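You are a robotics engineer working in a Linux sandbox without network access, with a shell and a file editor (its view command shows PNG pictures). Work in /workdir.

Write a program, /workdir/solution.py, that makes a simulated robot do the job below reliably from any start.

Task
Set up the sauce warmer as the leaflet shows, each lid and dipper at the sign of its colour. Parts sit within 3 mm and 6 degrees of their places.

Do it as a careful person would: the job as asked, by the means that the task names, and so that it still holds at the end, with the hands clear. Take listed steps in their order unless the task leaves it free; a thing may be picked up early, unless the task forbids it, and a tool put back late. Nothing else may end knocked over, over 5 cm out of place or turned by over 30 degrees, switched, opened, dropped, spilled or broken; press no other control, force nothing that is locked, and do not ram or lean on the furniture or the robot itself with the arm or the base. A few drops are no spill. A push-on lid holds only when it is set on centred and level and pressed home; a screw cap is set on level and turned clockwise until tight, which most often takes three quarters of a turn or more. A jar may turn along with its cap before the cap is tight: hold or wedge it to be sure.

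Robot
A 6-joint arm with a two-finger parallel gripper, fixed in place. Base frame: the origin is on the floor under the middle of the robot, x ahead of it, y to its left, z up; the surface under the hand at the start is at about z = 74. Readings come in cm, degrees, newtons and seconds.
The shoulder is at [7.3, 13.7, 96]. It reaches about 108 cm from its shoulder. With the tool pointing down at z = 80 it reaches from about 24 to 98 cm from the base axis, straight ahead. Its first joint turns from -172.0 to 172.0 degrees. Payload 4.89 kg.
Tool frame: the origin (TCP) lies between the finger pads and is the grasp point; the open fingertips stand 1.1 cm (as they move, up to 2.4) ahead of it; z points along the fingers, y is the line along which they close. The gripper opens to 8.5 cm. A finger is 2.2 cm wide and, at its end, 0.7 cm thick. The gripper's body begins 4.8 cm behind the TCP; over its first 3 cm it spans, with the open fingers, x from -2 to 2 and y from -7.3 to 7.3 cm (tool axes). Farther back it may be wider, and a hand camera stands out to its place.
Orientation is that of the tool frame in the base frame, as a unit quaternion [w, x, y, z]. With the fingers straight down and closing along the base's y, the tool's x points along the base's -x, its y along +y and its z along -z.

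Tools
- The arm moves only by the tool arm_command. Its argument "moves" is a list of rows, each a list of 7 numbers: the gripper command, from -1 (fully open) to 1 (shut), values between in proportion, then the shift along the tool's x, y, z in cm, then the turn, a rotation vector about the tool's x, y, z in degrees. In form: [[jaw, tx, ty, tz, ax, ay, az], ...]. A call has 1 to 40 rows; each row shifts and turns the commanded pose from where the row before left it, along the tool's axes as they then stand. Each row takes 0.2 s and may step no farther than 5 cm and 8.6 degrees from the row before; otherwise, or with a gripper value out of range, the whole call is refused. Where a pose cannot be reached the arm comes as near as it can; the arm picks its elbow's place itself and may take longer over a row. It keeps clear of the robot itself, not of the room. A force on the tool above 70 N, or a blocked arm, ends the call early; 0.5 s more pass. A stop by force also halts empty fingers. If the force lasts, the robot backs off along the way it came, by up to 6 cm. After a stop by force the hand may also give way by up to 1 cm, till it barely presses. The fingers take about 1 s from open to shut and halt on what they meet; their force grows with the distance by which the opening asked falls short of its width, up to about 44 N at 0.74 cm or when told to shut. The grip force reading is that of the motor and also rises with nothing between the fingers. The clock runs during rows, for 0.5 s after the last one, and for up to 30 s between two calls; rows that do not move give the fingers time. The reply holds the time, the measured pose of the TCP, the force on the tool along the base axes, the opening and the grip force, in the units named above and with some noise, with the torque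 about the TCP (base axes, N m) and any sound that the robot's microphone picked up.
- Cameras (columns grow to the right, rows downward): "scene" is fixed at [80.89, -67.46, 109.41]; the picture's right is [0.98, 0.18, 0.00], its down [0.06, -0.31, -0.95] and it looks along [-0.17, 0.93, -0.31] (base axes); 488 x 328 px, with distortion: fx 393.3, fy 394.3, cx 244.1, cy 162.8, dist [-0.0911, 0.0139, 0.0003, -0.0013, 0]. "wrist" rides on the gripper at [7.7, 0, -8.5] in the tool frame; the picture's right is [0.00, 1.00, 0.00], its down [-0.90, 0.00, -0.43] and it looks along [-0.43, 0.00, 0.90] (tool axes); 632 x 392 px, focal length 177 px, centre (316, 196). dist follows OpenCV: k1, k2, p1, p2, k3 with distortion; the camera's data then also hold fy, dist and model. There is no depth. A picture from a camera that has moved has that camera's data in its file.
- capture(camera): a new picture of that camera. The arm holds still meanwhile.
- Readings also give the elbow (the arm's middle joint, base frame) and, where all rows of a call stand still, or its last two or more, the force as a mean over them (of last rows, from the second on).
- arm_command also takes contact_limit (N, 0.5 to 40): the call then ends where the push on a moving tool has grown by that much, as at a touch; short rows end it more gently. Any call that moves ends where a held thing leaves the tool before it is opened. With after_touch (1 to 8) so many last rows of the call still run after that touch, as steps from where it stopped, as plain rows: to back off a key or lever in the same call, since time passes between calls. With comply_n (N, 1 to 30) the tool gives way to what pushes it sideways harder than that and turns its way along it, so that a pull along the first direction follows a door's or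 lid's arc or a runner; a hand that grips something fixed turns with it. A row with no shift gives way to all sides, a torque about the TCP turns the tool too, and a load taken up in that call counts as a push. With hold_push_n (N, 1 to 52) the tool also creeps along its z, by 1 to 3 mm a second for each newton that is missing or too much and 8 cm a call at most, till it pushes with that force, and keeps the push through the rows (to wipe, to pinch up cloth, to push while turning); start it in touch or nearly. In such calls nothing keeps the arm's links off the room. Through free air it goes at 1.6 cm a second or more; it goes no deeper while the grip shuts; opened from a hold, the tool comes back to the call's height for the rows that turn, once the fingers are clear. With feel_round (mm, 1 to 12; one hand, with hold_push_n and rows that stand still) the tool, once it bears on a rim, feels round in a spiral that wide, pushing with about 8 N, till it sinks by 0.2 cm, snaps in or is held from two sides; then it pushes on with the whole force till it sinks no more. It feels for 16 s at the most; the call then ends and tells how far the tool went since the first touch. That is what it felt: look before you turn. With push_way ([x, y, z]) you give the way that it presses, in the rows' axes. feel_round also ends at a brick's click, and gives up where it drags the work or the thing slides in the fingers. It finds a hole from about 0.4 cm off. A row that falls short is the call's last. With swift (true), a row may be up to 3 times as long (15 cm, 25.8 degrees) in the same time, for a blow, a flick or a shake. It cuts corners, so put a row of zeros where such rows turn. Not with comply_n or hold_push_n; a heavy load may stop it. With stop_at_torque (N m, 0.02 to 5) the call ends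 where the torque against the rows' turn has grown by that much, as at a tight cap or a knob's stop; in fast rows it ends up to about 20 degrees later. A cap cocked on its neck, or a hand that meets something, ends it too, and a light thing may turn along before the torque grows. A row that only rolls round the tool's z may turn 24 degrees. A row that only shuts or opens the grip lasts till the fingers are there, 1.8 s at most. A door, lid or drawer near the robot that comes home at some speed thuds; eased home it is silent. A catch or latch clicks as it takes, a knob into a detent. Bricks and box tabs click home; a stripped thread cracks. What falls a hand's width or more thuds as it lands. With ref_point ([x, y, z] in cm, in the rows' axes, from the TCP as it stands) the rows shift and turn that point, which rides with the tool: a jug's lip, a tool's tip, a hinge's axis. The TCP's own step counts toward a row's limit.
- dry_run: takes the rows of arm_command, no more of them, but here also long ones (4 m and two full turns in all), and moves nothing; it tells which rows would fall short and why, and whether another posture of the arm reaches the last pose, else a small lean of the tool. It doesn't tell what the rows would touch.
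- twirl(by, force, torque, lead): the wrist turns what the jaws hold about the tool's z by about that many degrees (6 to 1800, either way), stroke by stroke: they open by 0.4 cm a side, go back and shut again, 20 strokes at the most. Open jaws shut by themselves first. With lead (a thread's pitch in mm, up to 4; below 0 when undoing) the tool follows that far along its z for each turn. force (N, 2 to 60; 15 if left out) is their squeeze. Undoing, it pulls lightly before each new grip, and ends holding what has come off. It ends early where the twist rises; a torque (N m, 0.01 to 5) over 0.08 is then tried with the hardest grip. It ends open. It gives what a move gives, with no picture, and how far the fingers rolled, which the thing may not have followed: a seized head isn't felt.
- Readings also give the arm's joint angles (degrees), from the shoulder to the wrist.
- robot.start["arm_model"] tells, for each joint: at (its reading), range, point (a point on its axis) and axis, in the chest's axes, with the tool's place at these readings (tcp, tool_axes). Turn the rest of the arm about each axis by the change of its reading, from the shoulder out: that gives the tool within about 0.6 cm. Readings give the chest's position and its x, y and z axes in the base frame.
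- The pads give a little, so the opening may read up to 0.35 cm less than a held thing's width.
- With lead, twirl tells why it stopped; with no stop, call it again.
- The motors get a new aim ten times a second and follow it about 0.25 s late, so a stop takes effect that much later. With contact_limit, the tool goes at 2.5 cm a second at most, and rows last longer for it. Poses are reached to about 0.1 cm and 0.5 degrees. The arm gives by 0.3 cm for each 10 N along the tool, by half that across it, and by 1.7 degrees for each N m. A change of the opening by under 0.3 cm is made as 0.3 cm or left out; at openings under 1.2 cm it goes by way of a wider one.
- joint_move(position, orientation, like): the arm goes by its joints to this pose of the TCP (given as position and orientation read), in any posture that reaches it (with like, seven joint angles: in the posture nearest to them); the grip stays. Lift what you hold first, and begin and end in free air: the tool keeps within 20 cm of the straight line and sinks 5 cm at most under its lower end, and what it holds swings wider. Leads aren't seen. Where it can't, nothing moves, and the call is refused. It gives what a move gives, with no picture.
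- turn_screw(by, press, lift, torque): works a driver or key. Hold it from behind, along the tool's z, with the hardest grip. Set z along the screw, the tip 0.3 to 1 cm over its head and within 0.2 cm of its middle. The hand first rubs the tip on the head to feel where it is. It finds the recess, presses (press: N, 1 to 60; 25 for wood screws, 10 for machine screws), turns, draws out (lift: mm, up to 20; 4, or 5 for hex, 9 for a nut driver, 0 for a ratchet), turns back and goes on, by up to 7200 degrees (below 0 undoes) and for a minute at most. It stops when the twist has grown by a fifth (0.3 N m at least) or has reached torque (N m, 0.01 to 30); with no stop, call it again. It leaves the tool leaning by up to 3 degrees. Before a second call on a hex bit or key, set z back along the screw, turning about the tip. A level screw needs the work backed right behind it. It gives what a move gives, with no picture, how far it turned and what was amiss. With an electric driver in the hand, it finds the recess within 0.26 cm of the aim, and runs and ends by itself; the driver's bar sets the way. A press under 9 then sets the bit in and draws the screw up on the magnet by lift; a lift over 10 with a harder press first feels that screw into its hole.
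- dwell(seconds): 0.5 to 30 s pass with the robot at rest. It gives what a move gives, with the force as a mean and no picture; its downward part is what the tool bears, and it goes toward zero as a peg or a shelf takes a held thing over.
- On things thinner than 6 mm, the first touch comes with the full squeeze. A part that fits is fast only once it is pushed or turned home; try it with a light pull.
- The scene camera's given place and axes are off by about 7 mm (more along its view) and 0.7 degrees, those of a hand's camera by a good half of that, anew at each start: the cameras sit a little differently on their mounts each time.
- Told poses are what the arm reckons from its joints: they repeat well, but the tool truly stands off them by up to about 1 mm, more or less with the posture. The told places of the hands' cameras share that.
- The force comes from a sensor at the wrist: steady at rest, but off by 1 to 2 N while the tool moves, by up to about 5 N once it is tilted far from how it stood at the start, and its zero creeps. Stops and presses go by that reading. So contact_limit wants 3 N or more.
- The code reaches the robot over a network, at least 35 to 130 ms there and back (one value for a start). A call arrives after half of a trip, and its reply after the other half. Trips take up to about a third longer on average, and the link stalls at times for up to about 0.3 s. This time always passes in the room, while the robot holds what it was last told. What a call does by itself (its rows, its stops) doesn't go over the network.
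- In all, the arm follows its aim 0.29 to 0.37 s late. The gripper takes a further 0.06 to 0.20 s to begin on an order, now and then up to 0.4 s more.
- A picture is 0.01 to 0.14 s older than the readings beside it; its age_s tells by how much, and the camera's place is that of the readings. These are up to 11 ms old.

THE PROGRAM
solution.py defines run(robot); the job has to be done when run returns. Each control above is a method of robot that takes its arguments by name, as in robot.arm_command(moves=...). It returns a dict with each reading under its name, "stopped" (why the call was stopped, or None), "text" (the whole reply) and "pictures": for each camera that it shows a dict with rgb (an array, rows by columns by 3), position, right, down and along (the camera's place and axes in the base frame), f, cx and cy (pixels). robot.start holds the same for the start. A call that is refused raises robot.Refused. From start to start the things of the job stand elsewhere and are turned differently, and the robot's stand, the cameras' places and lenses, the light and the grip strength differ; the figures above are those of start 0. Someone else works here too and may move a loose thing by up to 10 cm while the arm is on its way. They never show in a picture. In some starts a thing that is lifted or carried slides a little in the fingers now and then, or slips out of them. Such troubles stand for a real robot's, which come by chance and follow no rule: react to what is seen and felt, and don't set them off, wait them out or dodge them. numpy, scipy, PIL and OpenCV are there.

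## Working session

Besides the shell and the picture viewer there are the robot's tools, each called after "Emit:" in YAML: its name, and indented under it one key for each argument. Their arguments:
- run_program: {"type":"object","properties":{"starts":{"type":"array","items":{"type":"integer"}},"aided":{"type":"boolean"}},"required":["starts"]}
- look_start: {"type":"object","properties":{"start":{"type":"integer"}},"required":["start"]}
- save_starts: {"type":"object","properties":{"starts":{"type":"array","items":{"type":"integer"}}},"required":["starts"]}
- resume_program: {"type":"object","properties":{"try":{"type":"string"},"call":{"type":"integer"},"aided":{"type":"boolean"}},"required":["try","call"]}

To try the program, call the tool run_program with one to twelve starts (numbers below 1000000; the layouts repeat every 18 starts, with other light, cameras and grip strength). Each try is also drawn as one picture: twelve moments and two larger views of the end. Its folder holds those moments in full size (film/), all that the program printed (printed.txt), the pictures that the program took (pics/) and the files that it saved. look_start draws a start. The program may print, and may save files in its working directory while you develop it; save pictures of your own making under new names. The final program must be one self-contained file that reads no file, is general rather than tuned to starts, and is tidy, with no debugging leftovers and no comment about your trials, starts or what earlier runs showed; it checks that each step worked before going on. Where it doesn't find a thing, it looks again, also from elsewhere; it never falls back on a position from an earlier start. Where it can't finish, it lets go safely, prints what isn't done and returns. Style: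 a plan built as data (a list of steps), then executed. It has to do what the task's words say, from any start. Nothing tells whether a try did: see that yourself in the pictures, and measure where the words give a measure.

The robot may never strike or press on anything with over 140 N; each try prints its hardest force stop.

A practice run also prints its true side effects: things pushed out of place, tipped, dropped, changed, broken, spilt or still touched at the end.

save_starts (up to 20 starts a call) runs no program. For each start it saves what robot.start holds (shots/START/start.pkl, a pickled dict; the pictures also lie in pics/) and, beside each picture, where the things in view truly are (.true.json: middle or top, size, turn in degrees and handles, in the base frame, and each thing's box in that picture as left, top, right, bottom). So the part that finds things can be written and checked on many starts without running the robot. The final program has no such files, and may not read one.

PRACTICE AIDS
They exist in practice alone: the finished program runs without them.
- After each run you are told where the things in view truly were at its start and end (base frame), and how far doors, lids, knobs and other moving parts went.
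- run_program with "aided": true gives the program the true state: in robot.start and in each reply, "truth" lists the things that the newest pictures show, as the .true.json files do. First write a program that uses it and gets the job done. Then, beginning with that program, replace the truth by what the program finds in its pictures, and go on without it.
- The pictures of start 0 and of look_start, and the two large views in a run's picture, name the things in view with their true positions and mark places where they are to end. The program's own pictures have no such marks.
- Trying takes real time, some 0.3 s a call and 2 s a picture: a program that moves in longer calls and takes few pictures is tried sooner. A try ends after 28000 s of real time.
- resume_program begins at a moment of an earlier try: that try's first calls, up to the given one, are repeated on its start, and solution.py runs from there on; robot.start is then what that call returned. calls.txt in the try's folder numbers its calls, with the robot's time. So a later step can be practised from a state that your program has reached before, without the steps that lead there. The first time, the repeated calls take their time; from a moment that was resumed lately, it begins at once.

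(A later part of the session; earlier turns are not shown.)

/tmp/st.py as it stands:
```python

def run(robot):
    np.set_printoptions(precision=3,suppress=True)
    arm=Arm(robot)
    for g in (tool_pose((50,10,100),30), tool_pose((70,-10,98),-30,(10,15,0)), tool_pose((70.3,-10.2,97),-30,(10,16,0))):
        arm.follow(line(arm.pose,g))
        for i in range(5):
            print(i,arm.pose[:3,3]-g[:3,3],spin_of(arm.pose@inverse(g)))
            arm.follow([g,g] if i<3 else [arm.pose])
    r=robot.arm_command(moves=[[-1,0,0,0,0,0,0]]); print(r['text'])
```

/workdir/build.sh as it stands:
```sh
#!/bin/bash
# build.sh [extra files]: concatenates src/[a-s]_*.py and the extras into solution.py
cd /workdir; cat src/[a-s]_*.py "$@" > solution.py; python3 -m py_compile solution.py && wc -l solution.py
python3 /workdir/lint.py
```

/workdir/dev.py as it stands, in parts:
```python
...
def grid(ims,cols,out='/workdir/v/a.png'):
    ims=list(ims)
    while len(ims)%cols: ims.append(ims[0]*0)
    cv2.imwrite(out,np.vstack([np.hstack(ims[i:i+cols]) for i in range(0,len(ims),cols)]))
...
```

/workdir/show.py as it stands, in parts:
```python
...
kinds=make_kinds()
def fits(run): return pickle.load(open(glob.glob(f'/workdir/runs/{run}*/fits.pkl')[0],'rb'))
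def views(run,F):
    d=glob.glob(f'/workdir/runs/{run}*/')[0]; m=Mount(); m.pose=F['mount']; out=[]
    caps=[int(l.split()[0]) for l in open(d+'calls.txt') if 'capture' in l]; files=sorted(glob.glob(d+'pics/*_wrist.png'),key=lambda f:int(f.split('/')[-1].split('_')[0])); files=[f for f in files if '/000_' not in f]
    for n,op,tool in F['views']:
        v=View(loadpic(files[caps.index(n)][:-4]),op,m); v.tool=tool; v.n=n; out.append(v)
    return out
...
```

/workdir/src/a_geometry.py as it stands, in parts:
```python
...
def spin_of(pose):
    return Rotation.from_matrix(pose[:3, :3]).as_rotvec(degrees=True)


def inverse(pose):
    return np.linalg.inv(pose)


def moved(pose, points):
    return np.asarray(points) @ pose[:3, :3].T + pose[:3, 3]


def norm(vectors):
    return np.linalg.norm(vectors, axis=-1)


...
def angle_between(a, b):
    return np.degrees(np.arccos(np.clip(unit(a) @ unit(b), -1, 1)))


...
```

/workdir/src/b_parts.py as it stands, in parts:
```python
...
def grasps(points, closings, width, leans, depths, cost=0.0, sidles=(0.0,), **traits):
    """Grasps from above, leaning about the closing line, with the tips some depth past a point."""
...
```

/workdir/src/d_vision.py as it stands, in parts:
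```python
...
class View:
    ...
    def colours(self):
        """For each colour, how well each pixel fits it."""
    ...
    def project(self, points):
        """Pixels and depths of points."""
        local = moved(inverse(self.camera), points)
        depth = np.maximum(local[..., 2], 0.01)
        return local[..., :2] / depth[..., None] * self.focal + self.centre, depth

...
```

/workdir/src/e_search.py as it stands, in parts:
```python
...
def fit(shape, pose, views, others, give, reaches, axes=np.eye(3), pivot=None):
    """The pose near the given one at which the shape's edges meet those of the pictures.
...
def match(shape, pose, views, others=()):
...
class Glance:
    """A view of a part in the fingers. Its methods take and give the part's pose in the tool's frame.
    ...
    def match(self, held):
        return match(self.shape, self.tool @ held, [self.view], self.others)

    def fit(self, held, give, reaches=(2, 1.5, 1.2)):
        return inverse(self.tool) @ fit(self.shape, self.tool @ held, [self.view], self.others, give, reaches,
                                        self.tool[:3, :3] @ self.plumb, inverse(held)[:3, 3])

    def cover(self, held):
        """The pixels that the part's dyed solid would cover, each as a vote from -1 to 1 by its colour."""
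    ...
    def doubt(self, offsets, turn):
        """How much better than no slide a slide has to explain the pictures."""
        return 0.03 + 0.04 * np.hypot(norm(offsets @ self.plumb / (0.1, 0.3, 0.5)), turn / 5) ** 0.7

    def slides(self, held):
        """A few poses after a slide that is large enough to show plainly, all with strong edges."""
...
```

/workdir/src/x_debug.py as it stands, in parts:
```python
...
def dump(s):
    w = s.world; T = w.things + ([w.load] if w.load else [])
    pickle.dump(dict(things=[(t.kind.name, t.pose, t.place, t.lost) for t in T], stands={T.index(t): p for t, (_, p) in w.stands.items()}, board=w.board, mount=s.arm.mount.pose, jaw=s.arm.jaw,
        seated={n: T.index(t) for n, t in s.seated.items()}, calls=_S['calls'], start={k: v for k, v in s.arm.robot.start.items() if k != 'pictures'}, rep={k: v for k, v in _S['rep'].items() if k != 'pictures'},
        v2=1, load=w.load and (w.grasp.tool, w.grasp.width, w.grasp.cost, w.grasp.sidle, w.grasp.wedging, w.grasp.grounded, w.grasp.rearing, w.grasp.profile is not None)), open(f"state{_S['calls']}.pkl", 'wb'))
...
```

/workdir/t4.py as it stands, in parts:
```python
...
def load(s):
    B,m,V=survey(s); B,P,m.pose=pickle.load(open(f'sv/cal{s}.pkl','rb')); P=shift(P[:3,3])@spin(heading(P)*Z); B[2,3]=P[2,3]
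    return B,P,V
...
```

```bash
cd /workdir && cat src/x_debug.py t45.py st.py lg.sh; cat t38.py
```

```text
# ---- development only
import pickle, time, os, sys, traceback
np.set_printoptions(precision=2, suppress=True, linewidth=200)
_L = open('log.txt', 'w', buffering=1); _S = dict(n=0, W=None, step='', fits=[], calls=0, done=[], troubles=0)
_RES = open('/workdir/resume.txt').read().strip() if os.path.exists('/workdir/resume.txt') else None
_MAXT = int(open('/workdir/maxtrouble.txt').read()) if os.path.exists('/workdir/maxtrouble.txt') else 999
def LOG(*a): print(f"[{_S['calls']}]", *a, file=_L)
_KEYS = 'clock,position,orientation,ft_force,mean force,wrist_torque,gripper_width,grip_force,joint angles,elbow,joints allow a turn about the tool\'s z of,chest position,chest axes'.split(',')
class _Robot:
    def __init__(s, r, start): s.r = r; s.start = start; s.Refused = r.Refused
    def __getattr__(s, n):
        def f(**k):
            rep = getattr(s.r, n)(**k); _S['calls'] += 1
            if isinstance(rep, dict) and rep.get('truth'): _S['truth'] = rep['truth']
            if n == 'arm_command':
                _S['rep'] = rep; extra = [l for l in rep['text'].strip().split('\n') if l.split(':')[0] not in _KEYS and not l.startswith('stopped')]
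                if extra or rep['stopped'] and 'as much as was asked' not in rep['stopped']: LOG('   CMD', {a: b for a, b in k.items() if a != 'moves'}, rep['stopped'], '|', extra)
            if n == 'dry_run' and 'fall short' in rep['text']: LOG('   DRY', rep['text'][:100])
            return rep
        return f
_look = Arm.look
def look(s):
    v = _look(s); v.n = _S['calls']; v.opening = s.opening; v.tool = s.pose; return v
Arm.look = look
def rel(a, b, shape):
    d = inverse(a) @ b; return f"{moved(d, shape.middle) - shape.middle} {spin_of(d).round(1)}"
def keep(tag, thing, views, before, pose=None):
    W = _S['W']; _S['fits'].append(dict(tag=tag, step=_S['step'], kind=thing.kind.name, before=before, pose=(thing.pose if pose is None else pose).copy(), views=[(v.n, v.opening, v.tool) for v in views], mount=W.arm.mount.pose, board=W.world.board, place=thing.place,
        carried=[(W.world.load.kind.name, p) for _, p in views[0].carried if W.world.load and thing is not W.world.load],
        others=[(t.kind.name, t.pose.copy()) for t in W.world.things if t is not thing], stands=[(t.kind.name, p) for t, (_, p) in W.world.stands.items()]))
def wrap(cls, name):
    def deco(g):
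        f = getattr(cls, name); setattr(cls, name, lambda s, *a, **k: g(f, s, *a, **k))
    return deco
def mm(m): return f'e{m.edges:.2f} c{m.colours:.1f} s{m.shown:.1f}'
@wrap(Scout, 'refit')
def _(f, s, thing, views, *a, **k):
    b = thing.pose.copy(); r = f(s, thing, views, *a, **k); m = match(thing.kind.shape, thing.pose, views, s.world.bodies(thing))
    keep('refit', thing, views, b)
    if not r or gap(b, thing.pose)[0] > .1 or m.support < .45: LOG('  refit', thing.kind.name, r, mm(m), rel(b, thing.pose, thing.kind.shape))
    return r
@wrap(Scout, 'has_left')
def _(f, s, thing, views):
    r = f(s, thing, views)
    if r: LOG('  LEFT', thing.kind.name, mm(match(thing.kind.shape, thing.pose, views, s.world.bodies(thing)))); keep('left', thing, views, thing.pose)
    return r
@wrap(Worker, 'check_hold')
def _(f, s, **k):
    h0 = s.world.carried[1]; v = f(s, **k); b = s.arm.pose @ h0; t = s.world.load; c, v.carried = v.carried, []; p = c[0][1]; m = match(s.world.grasp.profile or t.kind.shape, p, [v], s.world.bodies()); keep('hold', t, [v], b, p); v.carried = c
    R = s.arm.pose[:3, :3]; g = gap(p, b); t.pose = p
    LOG('  hold' if g[0] < (.25 if k or s.world.grasp.wedging else .001) and g[1] < 3 else '  SLID', f'w{s.arm.opening:.2f}', mm(m), (p - b)[:3, 3] @ R, (spin_of(p @ inverse(b)) @ R).round(1), truly(t)); return v
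_lh = likeliest_hold
def likeliest_hold(held, slides, glances):
    r = _lh(held, slides, glances)
    if len(glances) > 1 and r is held: LOG('  no slide after all')
    return r
@wrap(Worker, 'pick')
def _(f, s, T):
    g = T.grasp; a, b = T.source @ g.tool, T.goal @ g.tool
    LOG(f"{_S['step']}: pick at {moved(inverse(s.world.board), T.thing.middle).round(1)} tilt {angle_between(T.source[:3,2],Z):.0f} cost {T.cost:.1f} w{g.width} lean {angle_between(a[:3,2],-Z):.0f}/{angle_between(b[:3,2],-Z):.0f} clr {s.world.pick_clearance(T.thing,g,T.source):.1f}/{s.world.place_clearance(T.thing,g,T.goal):.1f} hid {s.world.hidden(T.thing, raised(T.goal, T.thing.kind.entry + .5), g):.1f}")
    return f(s, T)
@wrap(Worker, 'is_home')
def _(f, s, goal):
    r = f(s, goal); LOG('  home', r, (s.arm.pose @ s.world.carried[1] - goal)[:3, 3] @ s.scout.base.pose[:3, :3], 'stopped' if s.arm.stopped else 'no stop'); return r
def truly(t):
    T = [u for u in _S.get('truth', []) if all(w in u['name'] for w in t.kind.name.split())]
    if not T: return ''
    u = min(T, key=lambda u: norm(u['centre'] - t.middle)); R = _S['W'].scout.base.pose[:3, :3]; B = [b for b in _S['truth'] if 'base' in b['name']]
    if B: _S['tb'] = shift(*B[0]['centre'][:2], B[0]['foot_top_z'][0]) @ spin(B[0]['yaw'] * Z)
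    return f"| true {(u['centre'] - t.middle) @ R} tilt {u['tilt']}" + (f" inbase {(u['centre'] - _S['tb'][:3, 3]) @ spin(heading(_S['W'].scout.base.pose) * Z)[:3, :3]}" if 'tb' in _S and t.place is not None else '')
@wrap(Worker, 'check_seat')
def _(f, s, t, views):
    p = t.place; f(s, t, views); q, t.place = t.place, p
    LOG('  SITS', t.kind.name, q is not None and not t.lost, rel(s.scout.base.pose @ p, t.pose, t.kind.shape), truly(t)); t.place = q
@wrap(Scout, 'examine')
def _(f, s, t, pose, views):
    n = len(views); f(s, t, pose, views); keep('exam', t, views[n:] or views, pose); LOG('  examine', t.kind.name, not t.lost, mm(match(t.kind.shape, t.pose, views[n:] or views, s.world.bodies(t))), rel(pose, t.pose, t.kind.shape), truly(t))
def dump(s):
    w = s.world; T = w.things + ([w.load] if w.load else [])
    pickle.dump(dict(things=[(t.kind.name, t.pose, t.place, t.lost) for t in T], stands={T.index(t): p for t, (_, p) in w.stands.items()}, board=w.board, mount=s.arm.mount.pose, jaw=s.arm.jaw,
        seated={n: T.index(t) for n, t in s.seated.items()}, calls=_S['calls'], start={k: v for k, v in s.arm.robot.start.items() if k != 'pictures'}, rep={k: v for k, v in _S['rep'].items() if k != 'pictures'},
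        v2=1, load=w.load and (w.grasp.tool, w.grasp.width, w.grasp.cost, w.grasp.sidle, w.grasp.wedging, w.grasp.grounded, w.grasp.rearing, w.grasp.profile is not None)), open(f"state{_S['calls']}.pkl", 'wb'))
def restore(s, D):
    w = s.world; T = [Thing(s.scout.kinds[n], p, pl, h and 'v2' in D) for n, p, pl, h in D['things']]; w.things = list(T); s.scout.base = [t for t in T if t.kind.name == 'base'][0]
    w.stands = {T[i]: (T[i].kind.stand, p) for i, p in D['stands'].items()}; w.board = D['board']; w.furniture = [table_shape()]; s.arm.mount.pose = D['mount']; s.arm.jaw = D['jaw']; s.arm.note(D['rep'])
    s.seated = {n: T[i] for n, i in D['seated'].items()}; _S['calls'] = D['calls']; _S['rep'] = D['rep']
    if D['load']: w.load = w.things.pop(); w.grasp = Grasp(*D['load'][:7], next(g.profile for g in w.load.kind.grasps if g.profile) if D['load'][7] else None)
@wrap(Worker, 'attempt')
def _(f, s, step):
    dump(s); _S['step'] = step.name; return f(s, step)
@wrap(Worker, 'recover')
def _(f, s, tr):
    if tr: LOG(' TROUBLE', tr, moved(inverse(s.world.board), s.arm.pose[:3, 3]).round(1)); _S['troubles'] += 1
    if _S['troubles'] > _MAXT: raise KeyboardInterrupt
    return f(s, tr)
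@wrap(Worker, '__init__')
def _(f, s, *a):
    _S['W'] = s; return f(s, *a)
@wrap(Scout, 'find_again')
def _(f, s, t, *a):
    b = t.middle; r = f(s, t, *a); LOG('  found again', t.kind.name, moved(inverse(s.world.board), b).round(1), '->', moved(inverse(s.world.board), t.middle).round(1), f'tilt {angle_between(t.pose[:3,2],Z):.0f}'); return r
@wrap(Scout, 'find_all')
def _(f, s, w):
    if _RES: return restore(_S['W'], pickle.load(open('/workdir/' + _RES, 'rb')))
    r = f(s, w); LOG('board', s.world.board[:3, 3], round(heading(s.world.board), 1), 'mount', s.arm.mount.pose[:3, 3], spin_of(s.arm.mount.pose), 'base', s.base.pose[:3, 3], spin_of(spin(-heading(s.base.pose) * Z) @ s.base.pose)); return r
_search = search
def search(sweep, kind, rests, count, *a, **k):
    t = time.process_time(); r = _search(sweep, kind, rests, count, *a, **k)
    if len(r) < count or min(x.support for x in r) < .45 or _S['step']: LOG('  search', kind.name, len(rests), [mm(x) for x in r], f'{time.process_time()-t:.0f}s')
    return r
_run = run
def run(robot):
    t = time.time()
    try: _run(_Robot(robot, pickle.load(open('/workdir/' + _RES, 'rb'))['start'] if _RES else robot.start))
    except KeyboardInterrupt: LOG('too many troubles')
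    except Exception: LOG(traceback.format_exc()); raise
    finally:
        pickle.dump(_S['fits'], open('fits.pkl', 'wb')); LOG('END', f'{time.time()-t:.0f}s real, cpu {time.process_time():.0f}s, clock', _S['rep'].get('clock'))
# replay of non-fresh hold checks against the truth: errors of held, of the logged choice and of the present code
from show import *
import re
tot=collections.defaultdict(lambda:np.zeros(4))
for run in sys.argv[1:]:
    A=[F for F in fits(run) if F['tag']=='hold']; TR={}
    for l in open(glob.glob(f'runs/{run}*/log.txt')[0]):
        m=re.match(r'\[(\d+)\]\s+(hold|SLID).*true \[([^\]]*)\]',l)
        if m: TR[int(m[1])]=np.array(m[3].split(),float)
    for k,F in enumerate(A):
        n=F['views'][-1][0]; K=kinds[F['kind']]; sh=K.grasps[0].profile or K.shape
        if k==0 or A[k-1]['step']!=F['step'] or not sh.dyed or n-A[k-1]['views'][-1][0]>14 or n not in TR: continue
        v=views(run,F)[-1]; held=inverse(A[k-1]['views'][-1][2])@A[k-1]['pose']; R=[p for n_,p in F['others'] if n_=='base'][0][:3,:3]
        true=moved(F['pose'],sh.middle)+R@TR[n]+.22*Z
        g=Glance(sh,v,v.tool,[(kinds[n_].shape,p) for n_,p in F['others']]); new=likeliest_hold(held,g.slides(held),[g]); old=inverse(v.tool)@F['pose']
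        E=[norm(moved(v.tool@o,sh.middle)-true) for o in (held,old,new)]; tot[F['kind'].split()[-1]]+=[1,*np.square(E)]
        if max(E[1:])>.3 or abs(E[1]-E[2])>.12:
            f=lambda o:f"{(o@inverse(held))[2,3]:.2f} {spin_of(o@inverse(held))[1]:.1f} e{g.match(o).edges:.2f} v{g.cover(o).sum()/len(g.cover(held)):.2f}"
            print(run[-2:],n,F['kind'],np.round(E,2),'held',f(held)[9:],'| OLD',f(old),'| NEW',f(new) if new is not held else '-')
for k,v in tot.items(): print(k,int(v[0]),np.sqrt(v[1:]/v[0]))
# offline: W = state('runs/X/stateN.pkl')
from dev import *
class Fake:
    def __init__(s, start): s.start = start
def state(path):
    D = pickle.load(open('/workdir/' + path, 'rb')); s = Worker(Fake(D['start']), make_plan())
    w = s.world; T = [Thing(s.scout.kinds[n], p, pl, h and 'v2' in D) for n, p, pl, h in D['things']]; w.things = list(T); s.scout.base = [t for t in T if t.kind.name == 'base'][0]
    w.stands = {T[i]: (T[i].kind.stand, p) for i, p in D['stands'].items()}; w.board = D['board']; w.furniture = [table_shape()]; s.arm.mount.pose = D['mount']; s.arm.jaw = D['jaw']; s.arm.note(D['rep'])
    s.seated = {n: T[i] for n, i in D['seated'].items()}
    if D['load']: w.load = w.things.pop(); w.grasp = Grasp(*D['load'][:5])
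    return s
def named(W, n): return [t for t in W.world.things if t.kind.name == n]
plan = {s.name: s for s in make_plan()}
#!/bin/bash
# lg.sh RUNPREFIX [from] [to]: compact log
f=$(ls -d /workdir/runs/$1* | head -1)/log.txt
awk -v a=${2:-0} -v b=${3:-99999} '{n=substr($1,2)+0; if ($1!~/^\[/ || (n>=a && n<=b)) print}' $f | sed -e 's/  */ /g' -e 's/-0\. /0 /g' -e 's/\b0\. /0 /g' -e 's/\[ /[/g' -e 's/ \]/]/g' -e 's/\b0\.\([0-9]\)/.\1/g' -e "s/, 'push_way[^}]*//" -e 's/; the commanded pose[^|]*//' | cut -c1-${W:-170}
# t38.py RUN call...: hold fits, drawn with the pose before (left) and after (right)
from show import *
run=sys.argv[1]; A=[F for F in fits(run) if F['tag']=='hold']; ims=[]
for k,F in enumerate(A):
    if F['views'][-1][0] in map(int,sys.argv[2:]):
        v=views(run,F)[-1]; prev=inverse(A[k-1]['views'][-1][2])@A[k-1]['pose']
        for p in (v.tool@prev,F['pose']): ims.append(overlay(v,[(kinds[F['kind']].shape,p)],pad=20,size=(370,330)))
grid(ims,4)
```

```bash
cd /workdir && cat dev.py show.py t44.py t22.py; ls runs | tail -30; df -h /workdir | tail -1
```

```text
import glob,pickle,sys,json,time
for f in sorted(glob.glob('/workdir/src/[a-s]_*.py')): exec(compile(open(f).read(),f,'exec'))
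np.set_printoptions(precision=2,suppress=True,linewidth=160)
def loadpic(base):
    j=json.load(open(base+'.json')); j['rgb']=cv2.imread(base+'.png')[:,:,::-1].copy(); return j
def truth(s):
    T=[]
    for c in ('scene','wrist'):
        for t in json.load(open(f'/workdir/shots/{s%18}/pics/000_{c}.true.json'))['things']:
            if not any(u['centre']==t['centre'] for u in T): T.append(t)
    return T
def true_board(s):
    t=[t for t in truth(s) if t['name'].startswith('red sambal')][0]
    g=[t for t in truth(s) if t['name'].startswith('yellow dhal')][0]
    return shift(*t['centre'][:2],75)@spin(t['yaw']*Z)@shift(-20,12.5,0)
def overlay(v,bodies,s=4,pad=12,size=None,crop=True):
    uv=np.vstack([v.project(moved(pose,v.edges_of(shape,pose,[])[0]))[0] for shape,pose in bodies])
    if crop and len(uv): l,t_=np.maximum(uv.min(0)-pad,0).astype(int); r,b=(uv.max(0)+pad).astype(int)
    else: l=t_=0; r=b=1000
    im=v.rgb[t_:b,l:r,::-1]
    if size: s=min(size[0]/im.shape[1],size[1]/im.shape[0])
    im=cv2.resize((255*(im/255.)**.7).astype(np.uint8),None,fx=s,fy=s,interpolation=cv2.INTER_CUBIC)
    for u in uv: cv2.circle(im,tuple(int(x) for x in ((u-[l,t_]+.5)*s-.5).round()),1 if s>2.6 else 0,(255,0,255),-1)
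    if size:
        o=np.zeros((size[1],size[0],3),np.uint8); h,w=im[:size[1],:size[0]].shape[:2]; o[:h,:w]=im[:h,:w]; im=o
    return im
def grid(ims,cols,out='/workdir/v/a.png'):
    ims=list(ims)
    while len(ims)%cols: ims.append(ims[0]*0)
    cv2.imwrite(out,np.vstack([np.hstack(ims[i:i+cols]) for i in range(0,len(ims),cols)]))
def survey(s):
    d=pickle.load(open(f'/workdir/sv/{s}.pkl','rb')); m=Mount()
    return d['B'],m,{tag:[View(p,w,m) for t,p,w in d['out'] if t==tag] for tag in ('high','survey','cal')}
# show.py RUN idx...|tag=.. : overlays of the logged fits
from dev import *
kinds=make_kinds()
def fits(run): return pickle.load(open(glob.glob(f'/workdir/runs/{run}*/fits.pkl')[0],'rb'))
def views(run,F):
    d=glob.glob(f'/workdir/runs/{run}*/')[0]; m=Mount(); m.pose=F['mount']; out=[]
    caps=[int(l.split()[0]) for l in open(d+'calls.txt') if 'capture' in l]; files=sorted(glob.glob(d+'pics/*_wrist.png'),key=lambda f:int(f.split('/')[-1].split('_')[0])); files=[f for f in files if '/000_' not in f]
    for n,op,tool in F['views']:
        v=View(loadpic(files[caps.index(n)][:-4]),op,m); v.tool=tool; v.n=n; out.append(v)
    return out
def others(F): return [(kinds[n].shape,p) for n,p in F['others']]+[(kinds[n].stand,p) for n,p in F['stands']]
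if __name__=='__main__':
    run=sys.argv[1]; A=fits(run); ims=[]
    for a in sys.argv[2:]:
        n,_,kind=a.partition(':')
        for F in [F for F in A if F['views'][-1][0]==int(n) and (kind in F['kind'])][:1]:
            v=views(run,F)[-1]; im=overlay(v,[(kinds[F['kind']].shape,F['pose'])],pad=25,size=(500,400)); cv2.putText(im,f"{n} {F['tag']} {F['kind']}",(3,14),0,.5,(0,255,255),1); ims.append(im)
    grid(ims,min(3,len(ims)))
# t44.py RUN call...: all views of an 'exam' fit, without and with overlay
from show import *
run=sys.argv[1]; ims=[]
for F in fits(run):
    if F['tag']=='exam' and F['views'][-1][0] in map(int,sys.argv[2:]):
        for i,v in enumerate(views(run,F)[-3:]):
            sh=kinds[F['kind']].shape; uv=v.project(moved(F['pose'],sh.outline))[0]; l,t=np.maximum(uv.min(0)-10,0).astype(int); r,b=(uv.max(0)+10).astype(int)
            im=v.rgb[t:b,l:r,::-1]; s=240/max(im.shape[:2]); im=cv2.resize(im,None,fx=s,fy=s,interpolation=cv2.INTER_CUBIC); o=np.zeros((240,240,3),np.uint8); o[:im.shape[0],:im.shape[1]]=im[:240,:240]; ims.append(o)
grid(ims,6)
from st import *
from t4 import load, errors
for s in map(int,sys.argv[1:]):
    start=pickle.load(open(f'shots/{s}/start.pkl','rb')); W=Worker(Fake(start),make_plan()); w=W.world; sc=W.scout
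    B,P,V=load(s); S=V['survey']+V['cal'][1::2]; t00=time.time(); w.board=B; w.furniture=[table_shape()]; sc.base=Thing(sc.kinds['base'],P); w.things=[sc.base]
    missing=collections.Counter(st.kind for st in W.plan)+collections.Counter(['leaflet'])
    sweep=Sweep(S,B,(-56,-22),(56,38)); coarse=Sweep(S+V['high'],B,(-50,10),(50,70),.5); line=''
    for name,kind in sc.kinds.items():
        if missing[name]:
            n=sc.note(coarse if name=='leaflet' else sweep,kind,missing[name]); missing[name]-=n
            for t in w.things[len(w.things)-n:]:
                m=match(kind.shape,t.pose,S,w.bodies(t)); e=errors(s,name,kind,t.pose,B) if name!='leaflet' else (0,'')
                if e[0]>.4 or m.support<.45 or (e[1] and "/" in e[1] and abs(eval(e[1].split("] t")[1].split()[0].replace("/","-")))>4): line+=f' |{name} {m.support:.2f} {e[1]}'
    print(s,f'{time.time()-t00:.0f}s',list(missing.elements()),line,flush=True); pickle.dump([(t.kind.name,t.pose) for t in w.things[1:]],open(f'sv/found{s}.pkl','wb'))
027_start1
027_start2
027_start5
028_start2
029_start2
030_start1
031_start0
031_start4
032_start0
033_start19
033_start28
033_start32
033_start34
034_start34
035_start21
035_start24
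035_start32
035_start34
037_start20
037_start27
037_start34
037_start35
038_start22
038_start23
038_start25
038_start26
038_start29
038_start30
038_start31
038_start33
/dev/vda        252G  3.7G   78G   5% /
```

```bash
cd /workdir && ./build.sh && time python3 t45.py 037_start34 037_start27 037_start35 037_start20 038_start22 038_start23 038_start26 038_start30 038_start31 038_start33 038_start25 038_start29
```

```text
2016 solution.py
long lines: []
34 422 yellow dipper [1.85 0.55 0.55] held e0.25 v0.17 | OLD 1.31 -0.4 e0.56 v0.54 | NEW 1.31 -0.4 e0.56 v0.54
34 424 yellow dipper [0.54 0.54 0.54] held  e0.49 v0.64 | OLD -0.00 -0.0 e0.49 v0.64 | NEW -
34 431 yellow dipper [0.55 0.55 0.07] held 0 e0.61 v0.66 | OLD -0.00 0.0 e0.61 v0.66 | NEW 0.43 -1.6 e0.61 v0.72
34 433 yellow dipper [0.53 0.53 0.53] held  e0.60 v0.64 | OLD 0.00 -0.0 e0.60 v0.64 | NEW -
34 441 yellow dipper [0.51 1.15 0.29] held  e0.50 v0.69 | OLD -0.65 0.9 e0.58 v0.53 | NEW 0.30 -0.1 e0.61 v0.71
34 443 yellow dipper [1.15 1.15 0.17] held 0 e0.60 v0.49 | OLD -0.00 0.0 e0.60 v0.49 | NEW 0.92 -2.7 e0.62 v0.65
34 445 yellow dipper [1.16 1.16 0.28] held 0 e0.55 v0.48 | OLD -0.00 0.0 e0.55 v0.48 | NEW 0.94 -0.6 e0.61 v0.63
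34 452 yellow dipper [1.   1.   0.13] held  e0.50 v0.51 | OLD 0.00 0.0 e0.50 v0.51 | NEW 0.86 -1.4 e0.60 v0.67
34 456 yellow dipper [1.02 1.02 0.7 ] held e0.45 v0.49 | OLD 0.00 0.0 e0.45 v0.49 | NEW 0.40 0.8 e0.49 v0.61
34 460 yellow dipper [0.99 0.68 0.09] held  e0.38 v0.54 | OLD 0.32 0.3 e0.54 v0.63 | NEW 0.90 -1.7 e0.55 v0.71
34 466 yellow dipper [0.61 0.66 0.61] held e0.37 v0.66 | OLD -0.03 0.4 e0.54 v0.65 | NEW -
34 539 red dipper [0.26 0.57 0.26] held  e0.36 v0.26 | OLD 0.48 0.6 e0.60 v0.32 | NEW -
34 541 red dipper [0.52 0.52 0.52] held e0.67 v0.41 | OLD -0.00 -0.0 e0.67 v0.41 | NEW -
34 544 red dipper [0.59 0.59 1.33] held e0.58 v0.35 | OLD 0.00 0.0 e0.58 v0.35 | NEW 0.69 -2.6 e0.62 v0.40
27 399 red dipper [0.07 0.07 0.41] held 0 e0.53 v0.31 | OLD 0.00 0.0 e0.53 v0.31 | NEW -0.46 0.8 e0.63 v0.39
35 320 yellow dipper [0.52 0.55 1.22] held 0 e0.06 v-0.19 | OLD 0.18 -0.1 e0.41 v-0.08 | NEW 0.44 -7.5 e0.33 v0.11
35 367 green dipper [0.23 0.36 0.23] held  e0.36 v0.70 | OLD 0.24 0.3 e0.52 v0.77 | NEW -
35 373 green dipper [0.31 0.31 0.31] held  e0.60 v0.75 | OLD -0.00 0.0 e0.60 v0.75 | NEW -
35 389 red dipper [0.23 0.38 0.54] held  e0.42 v0.73 | OLD 0.34 2.5 e0.58 v0.86 | NEW 0.47 -0.2 e0.60 v0.90
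35 391 red dipper [0.44 0.44 0.44] held  e0.53 v0.86 | OLD 0.00 -0.0 e0.53 v0.86 | NEW -
35 393 red dipper [0.36 0.36 0.36] held e0.54 v0.87 | OLD -0.00 0.0 e0.54 v0.87 | NEW -
35 441 green sign [0.13 0.13 0.32] held e0.48 v0.63 | OLD 0.00 0.0 e0.48 v0.63 | NEW -0.07 9.0 e0.73 v0.53
20 339 green dipper [0.22 0.22 0.33] held  e0.63 v-0.03 | OLD -0.00 -0.0 e0.63 v-0.03 | NEW 0.42 -2.9 e0.63 v0.06
22 317 green dipper [0.21 0.22 0.81] held  e0.38 v0.22 | OLD 0.08 1.1 e0.71 v0.22 | NEW 0.62 -1.5 e0.60 v0.27
22 336 red dipper [0.06 0.06 1.12] held e0.62 v0.15 | OLD 0.00 0.0 e0.62 v0.15 | NEW 1.10 -5.2 e0.67 v0.32
23 346 red dipper [0.2  0.2  0.32] held 0 e0.55 v0.76 | OLD 0.00 -0.0 e0.55 v0.76 | NEW 0.35 1.0 e0.67 v0.82
23 393 green sign [0.09 0.09 0.4 ] held 0 e0.36 v0.72 | OLD -0.00 -0.0 e0.36 v0.72 | NEW -0.07 9.1 e0.77 v0.66
30 429 yellow sign [0.15 0.06 0.55] held  e0.35 v0.88 | OLD 0.03 2.2 e0.63 v0.89 | NEW -0.52 8.5 e0.74 v0.73
30 480 red sign [0.15 0.15 0.29] held  e0.35 v0.65 | OLD 0.00 0.0 e0.35 v0.65 | NEW -0.12 11.0 e0.71 v0.53
31 303 yellow dipper [0.25 0.11 0.67] held  e0.49 v0.32 | OLD -0.14 1.5 e0.68 v0.27 | NEW 0.47 0.4 e0.61 v0.36
33 294 yellow dipper [0.14 0.14 1.33] held e0.50 v0.29 | OLD 0.01 1.3 e0.61 v0.27 | NEW 1.23 -2.0 e0.61 v0.39
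33 336 red dipper [0.05 0.05 1.18] held  e0.61 v0.18 | OLD 0.00 -0.0 e0.61 v0.18 | NEW 1.13 -3.4 e0.59 v0.35
29 313 green dipper [0.16 1.01 0.16] held e0.55 v0.57 | OLD 0.83 -3.2 e0.65 v0.44 | NEW -
29 315 green dipper [1.02 1.02 0.27] held e0.55 v0.53 | OLD -0.00 -0.0 e0.55 v0.53 | NEW -1.20 2.1 e0.65 v0.64
lid 67 [0.14 0.14 0.14]
dipper 95 [0.4  0.38 0.39]
sign 89 [0.14 0.13 0.16]
real	1m7.105s
user	1m6.374s
sys	0m1.013s
```

```bash
cd /workdir && cat > t46.py <<'E'
# t46.py run:call ... : crop with dyed hull at held pose + colour mask
from show import *
ims=[]
for a in sys.argv[1:]:
    run,n=a.split(':'); A=[F for F in fits(run) if F['tag']=='hold']
    for k,F in enumerate(A):
        if F['views'][-1][0]==int(n):
            v=views(run,F)[-1]; held=inverse(A[k-1]['views'][-1][2])@A[k-1]['pose']; sh=kinds[F['kind']].shape
            col,c=sh.dyed; uv=v.project(moved(v.tool@held,c))[0]; l,t=np.maximum(uv.min(0)-18,0).astype(int); r,b=(uv.max(0)+18).astype(int)
            s=300/max(r-l,b-t); hull=cv2.convexHull(np.int32((uv-[l,t]+.5)*s))
            for im in (v.rgb[t:b,l:r,::-1], np.dstack([np.uint8(255*v.colours[col][t:b,l:r])]*2+[np.uint8(120*(v.free[t:b,l:r]==0))])):
                im=cv2.resize(np.ascontiguousarray(im),None,fx=s,fy=s,interpolation=cv2.INTER_CUBIC); cv2.polylines(im,[hull],True,(255,0,255),1)
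                o=np.zeros((300,300,3),np.uint8); o[:im.shape[0],:im.shape[1]]=im[:300,:300]; ims.append(o)
grid(ims,4)
E
python3 t46.py 038_start22:336 038_start33:294 038_start22:317 037_start20:339 037_start35:441 038_start30:480
```

```text
(no output)
```

View /workdir/v/a.png

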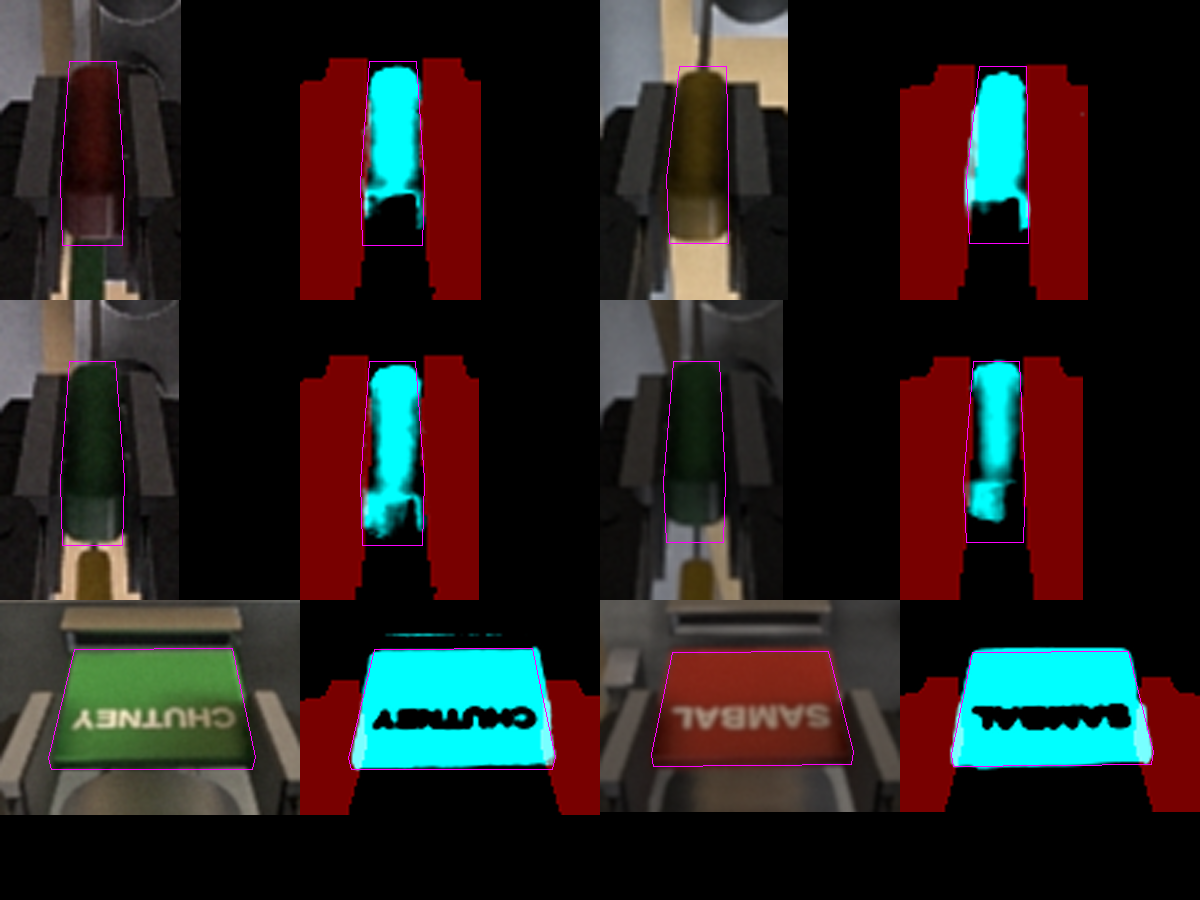

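```bash
cd /workdir && cat > t47.py <<'E'
# cache for tuning of the hold merit
from show import *
import re
out=[]
for run in sys.argv[1:]:
    A=[F for F in fits(run) if F['tag']=='hold']; TR={}
    for l in open(glob.glob(f'runs/{run}*/log.txt')[0]):
        m=re.match(r'\[(\d+)\]\s+(hold|SLID).*true \[([^\]]*)\] tilt (\S+)',l)
        if m: TR[int(m[1])]=np.array(m[3].split(),float),float(m[4])
    for k,F in enumerate(A):
        n=F['views'][-1][0]; K=kinds[F['kind']]; sh=K.grasps[0].profile or K.shape
        if k==0 or A[k-1]['step']!=F['step'] or not sh.dyed or n-A[k-1]['views'][-1][0]>14 or n not in TR: continue
        v=views(run,F)[-1]; held=inverse(A[k-1]['views'][-1][2])@A[k-1]['pose']; R=[p for n_,p in F['others'] if n_=='base'][0][:3,:3]
        true=moved(F['pose'],sh.middle)+R@TR[n][0]+.22*Z
        g=Glance(sh,v,v.tool,[(kinds[n_].shape,p) for n_,p in F['others']])
        rows=[]
        for i,o in enumerate([g.fit(held,(0.02, 0.02, 0.04, 0.3, 0.4, 0.3), [1.2])]+g.slides(held)):
            s=o@inverse(held); c=(g.cover(o)+1)/2; oo=held if i==0 else o
            rows.append((norm(moved(v.tool@oo,sh.middle)-true),g.match(o).edges,c.sum(),len(c),0 if i==0 else g.doubt(s[:3,3],norm(spin_of(s))),s[2,3],spin_of(s)[1],angle_between((v.tool@oo)[:3,2],Z)))
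        out.append((run[-2:],n,F['kind'],TR[n][1],np.array(rows)))
pickle.dump(out,open('sv/holdcache.pkl','wb'))
E
time python3 t47.py 037_start34 037_start27 037_start35 037_start20 038_start22 038_start23 038_start26 038_start30 038_start31 038_start33 038_start25 038_start29 035_start21 035_start24 035_start32 035_start34
cat > t48.py <<'E'
import pickle,numpy as np,sys,itertools
np.set_printoptions(precision=2,suppress=True,linewidth=160)
D=pickle.load(open('sv/holdcache.pkl','rb'))
def choose(r,w,b,d,we=1):
    m=we*r[:,1]+w*(r[:,2]-b*r[:,3])/max(r[0,3],300)-d*r[:,4]; return m.argmax(),m
if __name__=='__main__':
  for kind in ('dipper','sign','lid'):
    S=[x for x in D if kind in x[2]]; print(kind,len(S),'still',np.sqrt(np.mean([x[4][0,0]**2 for x in S])).round(3),'oracle',np.sqrt(np.mean([x[4][:,0].min()**2 for x in S])).round(3))
    for d in (1,1.5):
      for w in (0,1,2,3,5):
        print(' d',d,'w',w,[ (np.sqrt(np.mean([x[4][choose(x[4],w,b,d)[0],0]**2 for x in S])).round(3).item(), sum(x[4][choose(x[4],w,b,d)[0],0]>x[4][0,0]+.15 for x in S).item()) for b in (.1,.2,.3,.4,.5)])
E
python3 t48.py
```

```text
dipper 142 still 0.44 oracle 0.269
 d 1 w 0 [(0.409, 8), (0.409, 8), (0.409, 8), (0.409, 8), (0.409, 8)]
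 d 1 w 1 [(0.369, 6), (0.362, 6), (0.36, 4), (0.348, 4), (0.379, 7)]
 d 1 w 2 [(0.369, 9), (0.355, 7), (0.327, 3), (0.379, 7), (0.431, 12)]
 d 1 w 3 [(0.351, 6), (0.346, 6), (0.356, 6), (0.46, 16), (0.543, 26)]
 d 1 w 5 [(0.345, 6), (0.348, 7), (0.481, 20), (0.593, 31), (0.654, 38)]
 d 1.5 w 0 [(0.399, 4), (0.399, 4), (0.399, 4), (0.399, 4), (0.399, 4)]
 d 1.5 w 1 [(0.371, 3), (0.371, 3), (0.371, 3), (0.364, 3), (0.37, 3)]
 d 1.5 w 2 [(0.377, 5), (0.36, 3), (0.345, 3), (0.35, 4), (0.391, 7)]
 d 1.5 w 3 [(0.366, 6), (0.344, 5), (0.339, 4), (0.392, 7), (0.463, 15)]
 d 1.5 w 5 [(0.347, 6), (0.35, 6), (0.412, 11), (0.507, 21), (0.623, 32)]
sign 132 still 0.215 oracle 0.19
 d 1 w 0 [(0.244, 8), (0.244, 8), (0.244, 8), (0.244, 8), (0.244, 8)]
 d 1 w 1 [(0.245, 8), (0.239, 6), (0.239, 6), (0.239, 6), (0.226, 4)]
 d 1 w 2 [(0.243, 8), (0.239, 6), (0.226, 4), (0.226, 4), (0.223, 3)]
 d 1 w 3 [(0.238, 9), (0.224, 5), (0.226, 4), (0.226, 4), (0.217, 1)]
 d 1 w 5 [(0.236, 9), (0.219, 4), (0.225, 3), (0.217, 1), (0.216, 1)]
 d 1.5 w 0 [(0.238, 6), (0.238, 6), (0.238, 6), (0.238, 6), (0.238, 6)]
 d 1.5 w 1 [(0.238, 6), (0.236, 5), (0.226, 4), (0.223, 3), (0.223, 3)]
 d 1.5 w 2 [(0.238, 6), (0.226, 4), (0.226, 4), (0.223, 3), (0.222, 2)]
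 d 1.5 w 3 [(0.234, 6), (0.226, 4), (0.225, 4), (0.217, 1), (0.217, 1)]
 d 1.5 w 5 [(0.226, 7), (0.222, 4), (0.217, 1), (0.216, 1), (0.216, 1)]
lid 85 still 0.153 oracle 0.152
 d 1 w 0 [(0.155, 0), (0.155, 0), (0.155, 0), (0.155, 0), (0.155, 0)]
 d 1 w 1 [(0.155, 0), (0.155, 0), (0.155, 0), (0.153, 0), (0.153, 0)]
 d 1 w 2 [(0.155, 0), (0.153, 0), (0.153, 0), (0.153, 0), (0.153, 0)]
 d 1 w 3 [(0.155, 0), (0.153, 0), (0.153, 0), (0.153, 0), (0.153, 0)]
 d 1 w 5 [(0.153, 0), (0.153, 0), (0.153, 0), (0.303, 1), (0.354, 2)]
 d 1.5 w 0 [(0.153, 0), (0.153, 0), (0.153, 0), (0.153, 0), (0.153, 0)]
 d 1.5 w 1 [(0.153, 0), (0.153, 0), (0.153, 0), (0.153, 0), (0.153, 0)]
 d 1.5 w 2 [(0.153, 0), (0.153, 0), (0.153, 0), (0.153, 0), (0.153, 0)]
 d 1.5 w 3 [(0.153, 0), (0.153, 0), (0.153, 0), (0.153, 0), (0.153, 0)]
 d 1.5 w 5 [(0.153, 0), (0.153, 0), (0.153, 0), (0.153, 0), (0.354, 2)]
real	1m49.458s
user	1m48.356s
sys	0m1.311s
```

```bash
cd /workdir && python3 - <<'E'
from t48 import *
for x in D:
    r=x[4]; i,m=choose(r,2,.3,1)
    if r[i,0]>r[0,0]+.12 or r[i,0]>r[:,0].min()+.3 or (i and 'sign' in x[2]):
        print(x[:4],'chosen',i); 
        for k in sorted({0,i,r[:,0].argmin()}): print('   ',k,r[k],m[k].round(2))
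E
```

```text
('34', 541, 'red dipper', 1.0) chosen 0
    0 [  0.52   0.67 549.78 778.     0.     0.     0.01   0.53] 1.49
    3 [  0.15   0.63 549.78 841.     0.07  -0.5   -0.15   0.31] 1.32
('34', 544, 'red dipper', 1.0) chosen 0
    0 [  0.59   0.58 526.37 779.     0.    -0.    -0.04   0.14] 1.34
    2 [  0.12   0.67 526.37 840.     0.07  -0.48   1.17   1.05] 1.3
('27', 399, 'red dipper', 0.0) chosen 1
    0 [   0.07    0.53  688.83 1051.      0.      0.01   -0.03    0.23] 1.24
    1 [   0.41    0.63  774.43 1136.      0.07   -0.46    0.82    0.79] 1.39
('27', 467, 'red sign', 7.0) chosen 1
    0 [   0.34    0.41 2775.96 3630.      0.     -0.01   -0.04    0.14] 1.34
    1 [   0.13    0.69 2800.05 3331.      0.08   -0.07   -6.84    6.98] 1.6
('35', 389, 'red dipper', 0.0) chosen 1
    0 [  0.23   0.46 677.83 785.     0.     0.01   0.27   0.25] 1.59
    1 [  0.54   0.6  720.82 735.     0.07   0.47  -0.24   0.48] 1.8
('35', 432, 'green sign', 2.0) chosen 1
    0 [   0.13    0.55 2592.26 3115.      0.      0.01    0.03    0.26] 1.62
    1 [   0.37    0.71 2733.97 3624.      0.1    -0.14    9.92    9.82] 1.67
('35', 441, 'green sign', 2.0) chosen 1
    0 [   0.13    0.51 2663.65 3266.      0.      0.01    0.06    0.29] 1.54
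    1 [   0.32    0.73 2696.83 3677.      0.09   -0.07    8.98    8.73] 1.62
('35', 461, 'red sign', 2.0) chosen 1
    0 [   0.15    0.37 2507.07 3143.      0.      0.01    0.04    0.34] 1.36
    1 [   0.16    0.71 2579.12 3173.      0.05    0.09    1.53    1.73] 1.69
('20', 381, 'yellow sign', 2.0) chosen 1
    0 [   0.11    0.5  3006.06 3122.      0.      0.02    0.      0.18] 1.82
    1 [   0.06    0.7  3072.37 3230.      0.05    0.01    2.38    2.45] 2.0
('22', 365, 'yellow sign', 2.0) chosen 1
    0 [   0.22    0.58 3457.9  3566.      0.     -0.01    0.09    0.42] 1.91
    1 [   0.12    0.81 3517.04 3747.      0.07   -0.04    3.71    3.3 ] 2.09
('23', 367, 'yellow sign', 1.0) chosen 1
    0 [   0.14    0.4  2912.55 3149.      0.     -0.02    0.04    0.35] 1.65
    1 [   0.05    0.78 3052.11 3212.      0.06    0.13    2.57    2.64] 2.05
('23', 374, 'yellow sign', 2.0) chosen 1
    0 [   0.06    0.64 2971.45 3212.      0.      0.01   -0.33    0.31] 1.89
    1 [   0.17    0.79 2973.8  3291.      0.06    0.01    2.61    2.36] 1.97
('23', 393, 'green sign', 3.0) chosen 1
    0 [   0.09    0.42 2700.34 3133.      0.      0.      0.14    0.13] 1.54
    1 [   0.4     0.77 2803.7  3517.      0.09   -0.07    9.08    9.2 ] 1.79
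('30', 429, 'yellow sign', 1.0) chosen 1
    0 [   0.15    0.39 2801.16 2920.      0.      0.02    0.08    0.32] 1.71
    1 [   0.55    0.74 2840.06 3514.      0.1    -0.52    8.5     8.3 ] 1.87
('30', 480, 'red sign', 3.0) chosen 1
    0 [   0.15    0.33 2361.29 2857.      0.     -0.01    0.03    0.31] 1.39
    1 [   0.29    0.71 2421.47 3340.      0.1    -0.12   11.02   10.72] 1.6
('30', 484, 'red sign', 3.0) chosen 1
    0 [   0.08    0.38 2362.88 2857.      0.      0.01   -0.01    0.31] 1.44
    1 [   0.07    0.71 2425.63 3031.      0.06   -0.07    3.21    2.91] 1.71
('31', 369, 'yellow sign', 1.0) chosen 1
    0 [   0.19    0.43 2950.58 3178.      0.      0.      0.18    0.3 ] 1.69
    1 [   0.12    0.7  2993.5  3246.      0.05    0.1     2.04    2.06] 1.92
('31', 410, 'red sign', 2.0) chosen 1
    0 [   0.11    0.55 2543.48 3123.      0.     -0.01   -0.01    0.23] 1.58
    1 [   0.26    0.71 2659.57 3564.      0.1     0.01    9.84   10.04] 1.63
('21', 401, 'green dipper', 1.0) chosen 1
    0 [   0.22    0.52  777.16 1006.      0.      0.     -0.02    0.63] 1.47
    1 [  0.37   0.56 784.46 931.     0.06   0.37  -0.6    1.11] 1.5
    2 [   0.13    0.49  784.46 1003.      0.05    0.05    1.92    2.39] 1.41
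('21', 447, 'green dipper', 2.0) chosen 1
    0 [  1.34   0.6  729.55 875.     0.    -0.     0.     0.3 ] 1.66
    1 [  1.04   0.72 733.   921.     0.06  -0.22   1.4    1.64] 1.71
    2 [   0.32    0.62  676.77 1045.      0.1    -0.94    4.4     4.64] 1.35
('21', 516, 'yellow sign', 0.0) chosen 0
    0 [   0.51    0.68 2839.32 3011.      0.     -0.02   -0.19    0.47] 1.97
    1 [   0.18    0.71 2981.97 3495.      0.1    -0.22   10.76   10.43] 1.9
('21', 524, 'yellow sign', 0.0) chosen 0
    0 [   0.52    0.67 2822.4  2999.      0.      0.     -0.1     0.47] 1.96
    1 [   0.19    0.72 2988.32 3490.      0.1    -0.18   10.65   10.31] 1.92
('21', 603, 'green sign', 5.0) chosen 1
    0 [   0.08    0.17 3629.45 4462.      0.      0.01    0.06    0.19] 1.2
    1 [   0.08    0.71 3768.76 4535.      0.05   -0.07    0.02    0.18] 1.74
('21', 665, 'green sign', 91.0) chosen 1
    0 [   0.27    0.16 1261.11 1866.      0.     -0.02   -0.09   90.05] 0.91
    1 [   0.24    0.77 1333.23 1823.      0.06   -0.17    0.23   90.28] 1.55
('21', 691, 'green sign', 2.0) chosen 1
    0 [   0.23    0.16 3049.54 3865.      0.      0.     -0.02    0.32] 1.14
    1 [   0.2     0.8  3195.43 3874.      0.05   -0.08   -2.15    2.5 ] 1.8
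('32', 424, 'green dipper', 2.0) chosen 1
    0 [  0.4    0.36 496.09 604.     0.    -0.01  -0.15   0.42] 1.4
    1 [  0.6    0.52 516.86 638.     0.05  -0.07   1.98   2.37] 1.54
('32', 470, 'yellow sign', 3.0) chosen 1
    0 [   0.11    0.51 2228.37 2779.      0.      0.01    0.05    0.92] 1.51
    1 [   0.09    0.81 2245.45 2912.      0.06    0.      2.83    3.38] 1.74
('32', 496, 'yellow sign', 0.0) chosen 3
    0 [   0.25    0.28 1965.24 2925.      0.     -0.03    0.      1.61] 1.03
    3 [   0.18    0.43 1977.23 2976.      0.05   -0.13   -0.45    1.87] 1.12
('32', 521, 'green sign', 9.0) chosen 1
    0 [   0.36    0.41 2029.94 3108.      0.     -0.02   -0.06    0.44] 1.11
    1 [   0.5     0.68 2033.82 2844.      0.08    0.04   -7.78    8.21] 1.35
('32', 552, 'red sign', 1.0) chosen 1
    0 [   0.21    0.49 2148.51 2849.      0.      0.03    0.09    0.32] 1.4
    1 [   0.16    0.68 2148.51 2916.      0.05    0.01    2.37    2.1 ] 1.52
```

```bash
cd /workdir && python3 - <<'E'
from t48 import *
for kind,negs in (('sign',(1,1.5,2,2.5,3,4)),('dipper',(.3,.45,.6,.75)),('lid',(.3,.6,1,2))):
  S=[x for x in D if kind in x[2]]
  for pos in (1,1.4,2):
    print(kind,pos,[(neg,np.sqrt(np.mean([x[4][choose(x[4],pos+neg,neg/(pos+neg),1)[0],0]**2 for x in S])).round(3).item(),
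      np.sqrt(np.mean([min(abs(x[4][choose(x[4],pos+neg,neg/(pos+neg),1)[0],7]-x[3]),12)**2 for x in S])).round(2).item()) for neg in negs])
E
```

```text
sign 1 [(1, 0.223, 2.06), (1.5, 0.217, 1.87), (2, 0.216, 1.76), (2.5, 0.223, 2.0), (3, 0.223, 2.0), (4, 0.22, 1.95)]
sign 1.4 [(1, 0.226, 2.27), (1.5, 0.217, 1.87), (2, 0.217, 1.87), (2.5, 0.223, 2.0), (3, 0.223, 2.0), (4, 0.22, 1.95)]
sign 2 [(1, 0.226, 2.27), (1.5, 0.217, 1.87), (2, 0.217, 1.87), (2.5, 0.216, 1.76), (3, 0.223, 2.0), (4, 0.22, 1.95)]
dipper 1 [(0.3, 0.348, 0.95), (0.45, 0.348, 0.95), (0.6, 0.346, 0.97), (0.75, 0.384, 1.15)]
dipper 1.4 [(0.3, 0.359, 1.03), (0.45, 0.339, 1.02), (0.6, 0.327, 0.97), (0.75, 0.364, 0.98)]
dipper 2 [(0.3, 0.367, 1.06), (0.45, 0.351, 1.06), (0.6, 0.346, 1.06), (0.75, 0.343, 1.05)]
lid 1 [(0.3, 0.155, 1.47), (0.6, 0.153, 0.78), (1, 0.153, 0.78), (2, 0.354, 1.09)]
lid 1.4 [(0.3, 0.155, 1.47), (0.6, 0.153, 0.78), (1, 0.153, 0.78), (2, 0.354, 1.09)]
lid 2 [(0.3, 0.155, 1.47), (0.6, 0.153, 0.78), (1, 0.153, 0.78), (2, 0.354, 1.09)]
```

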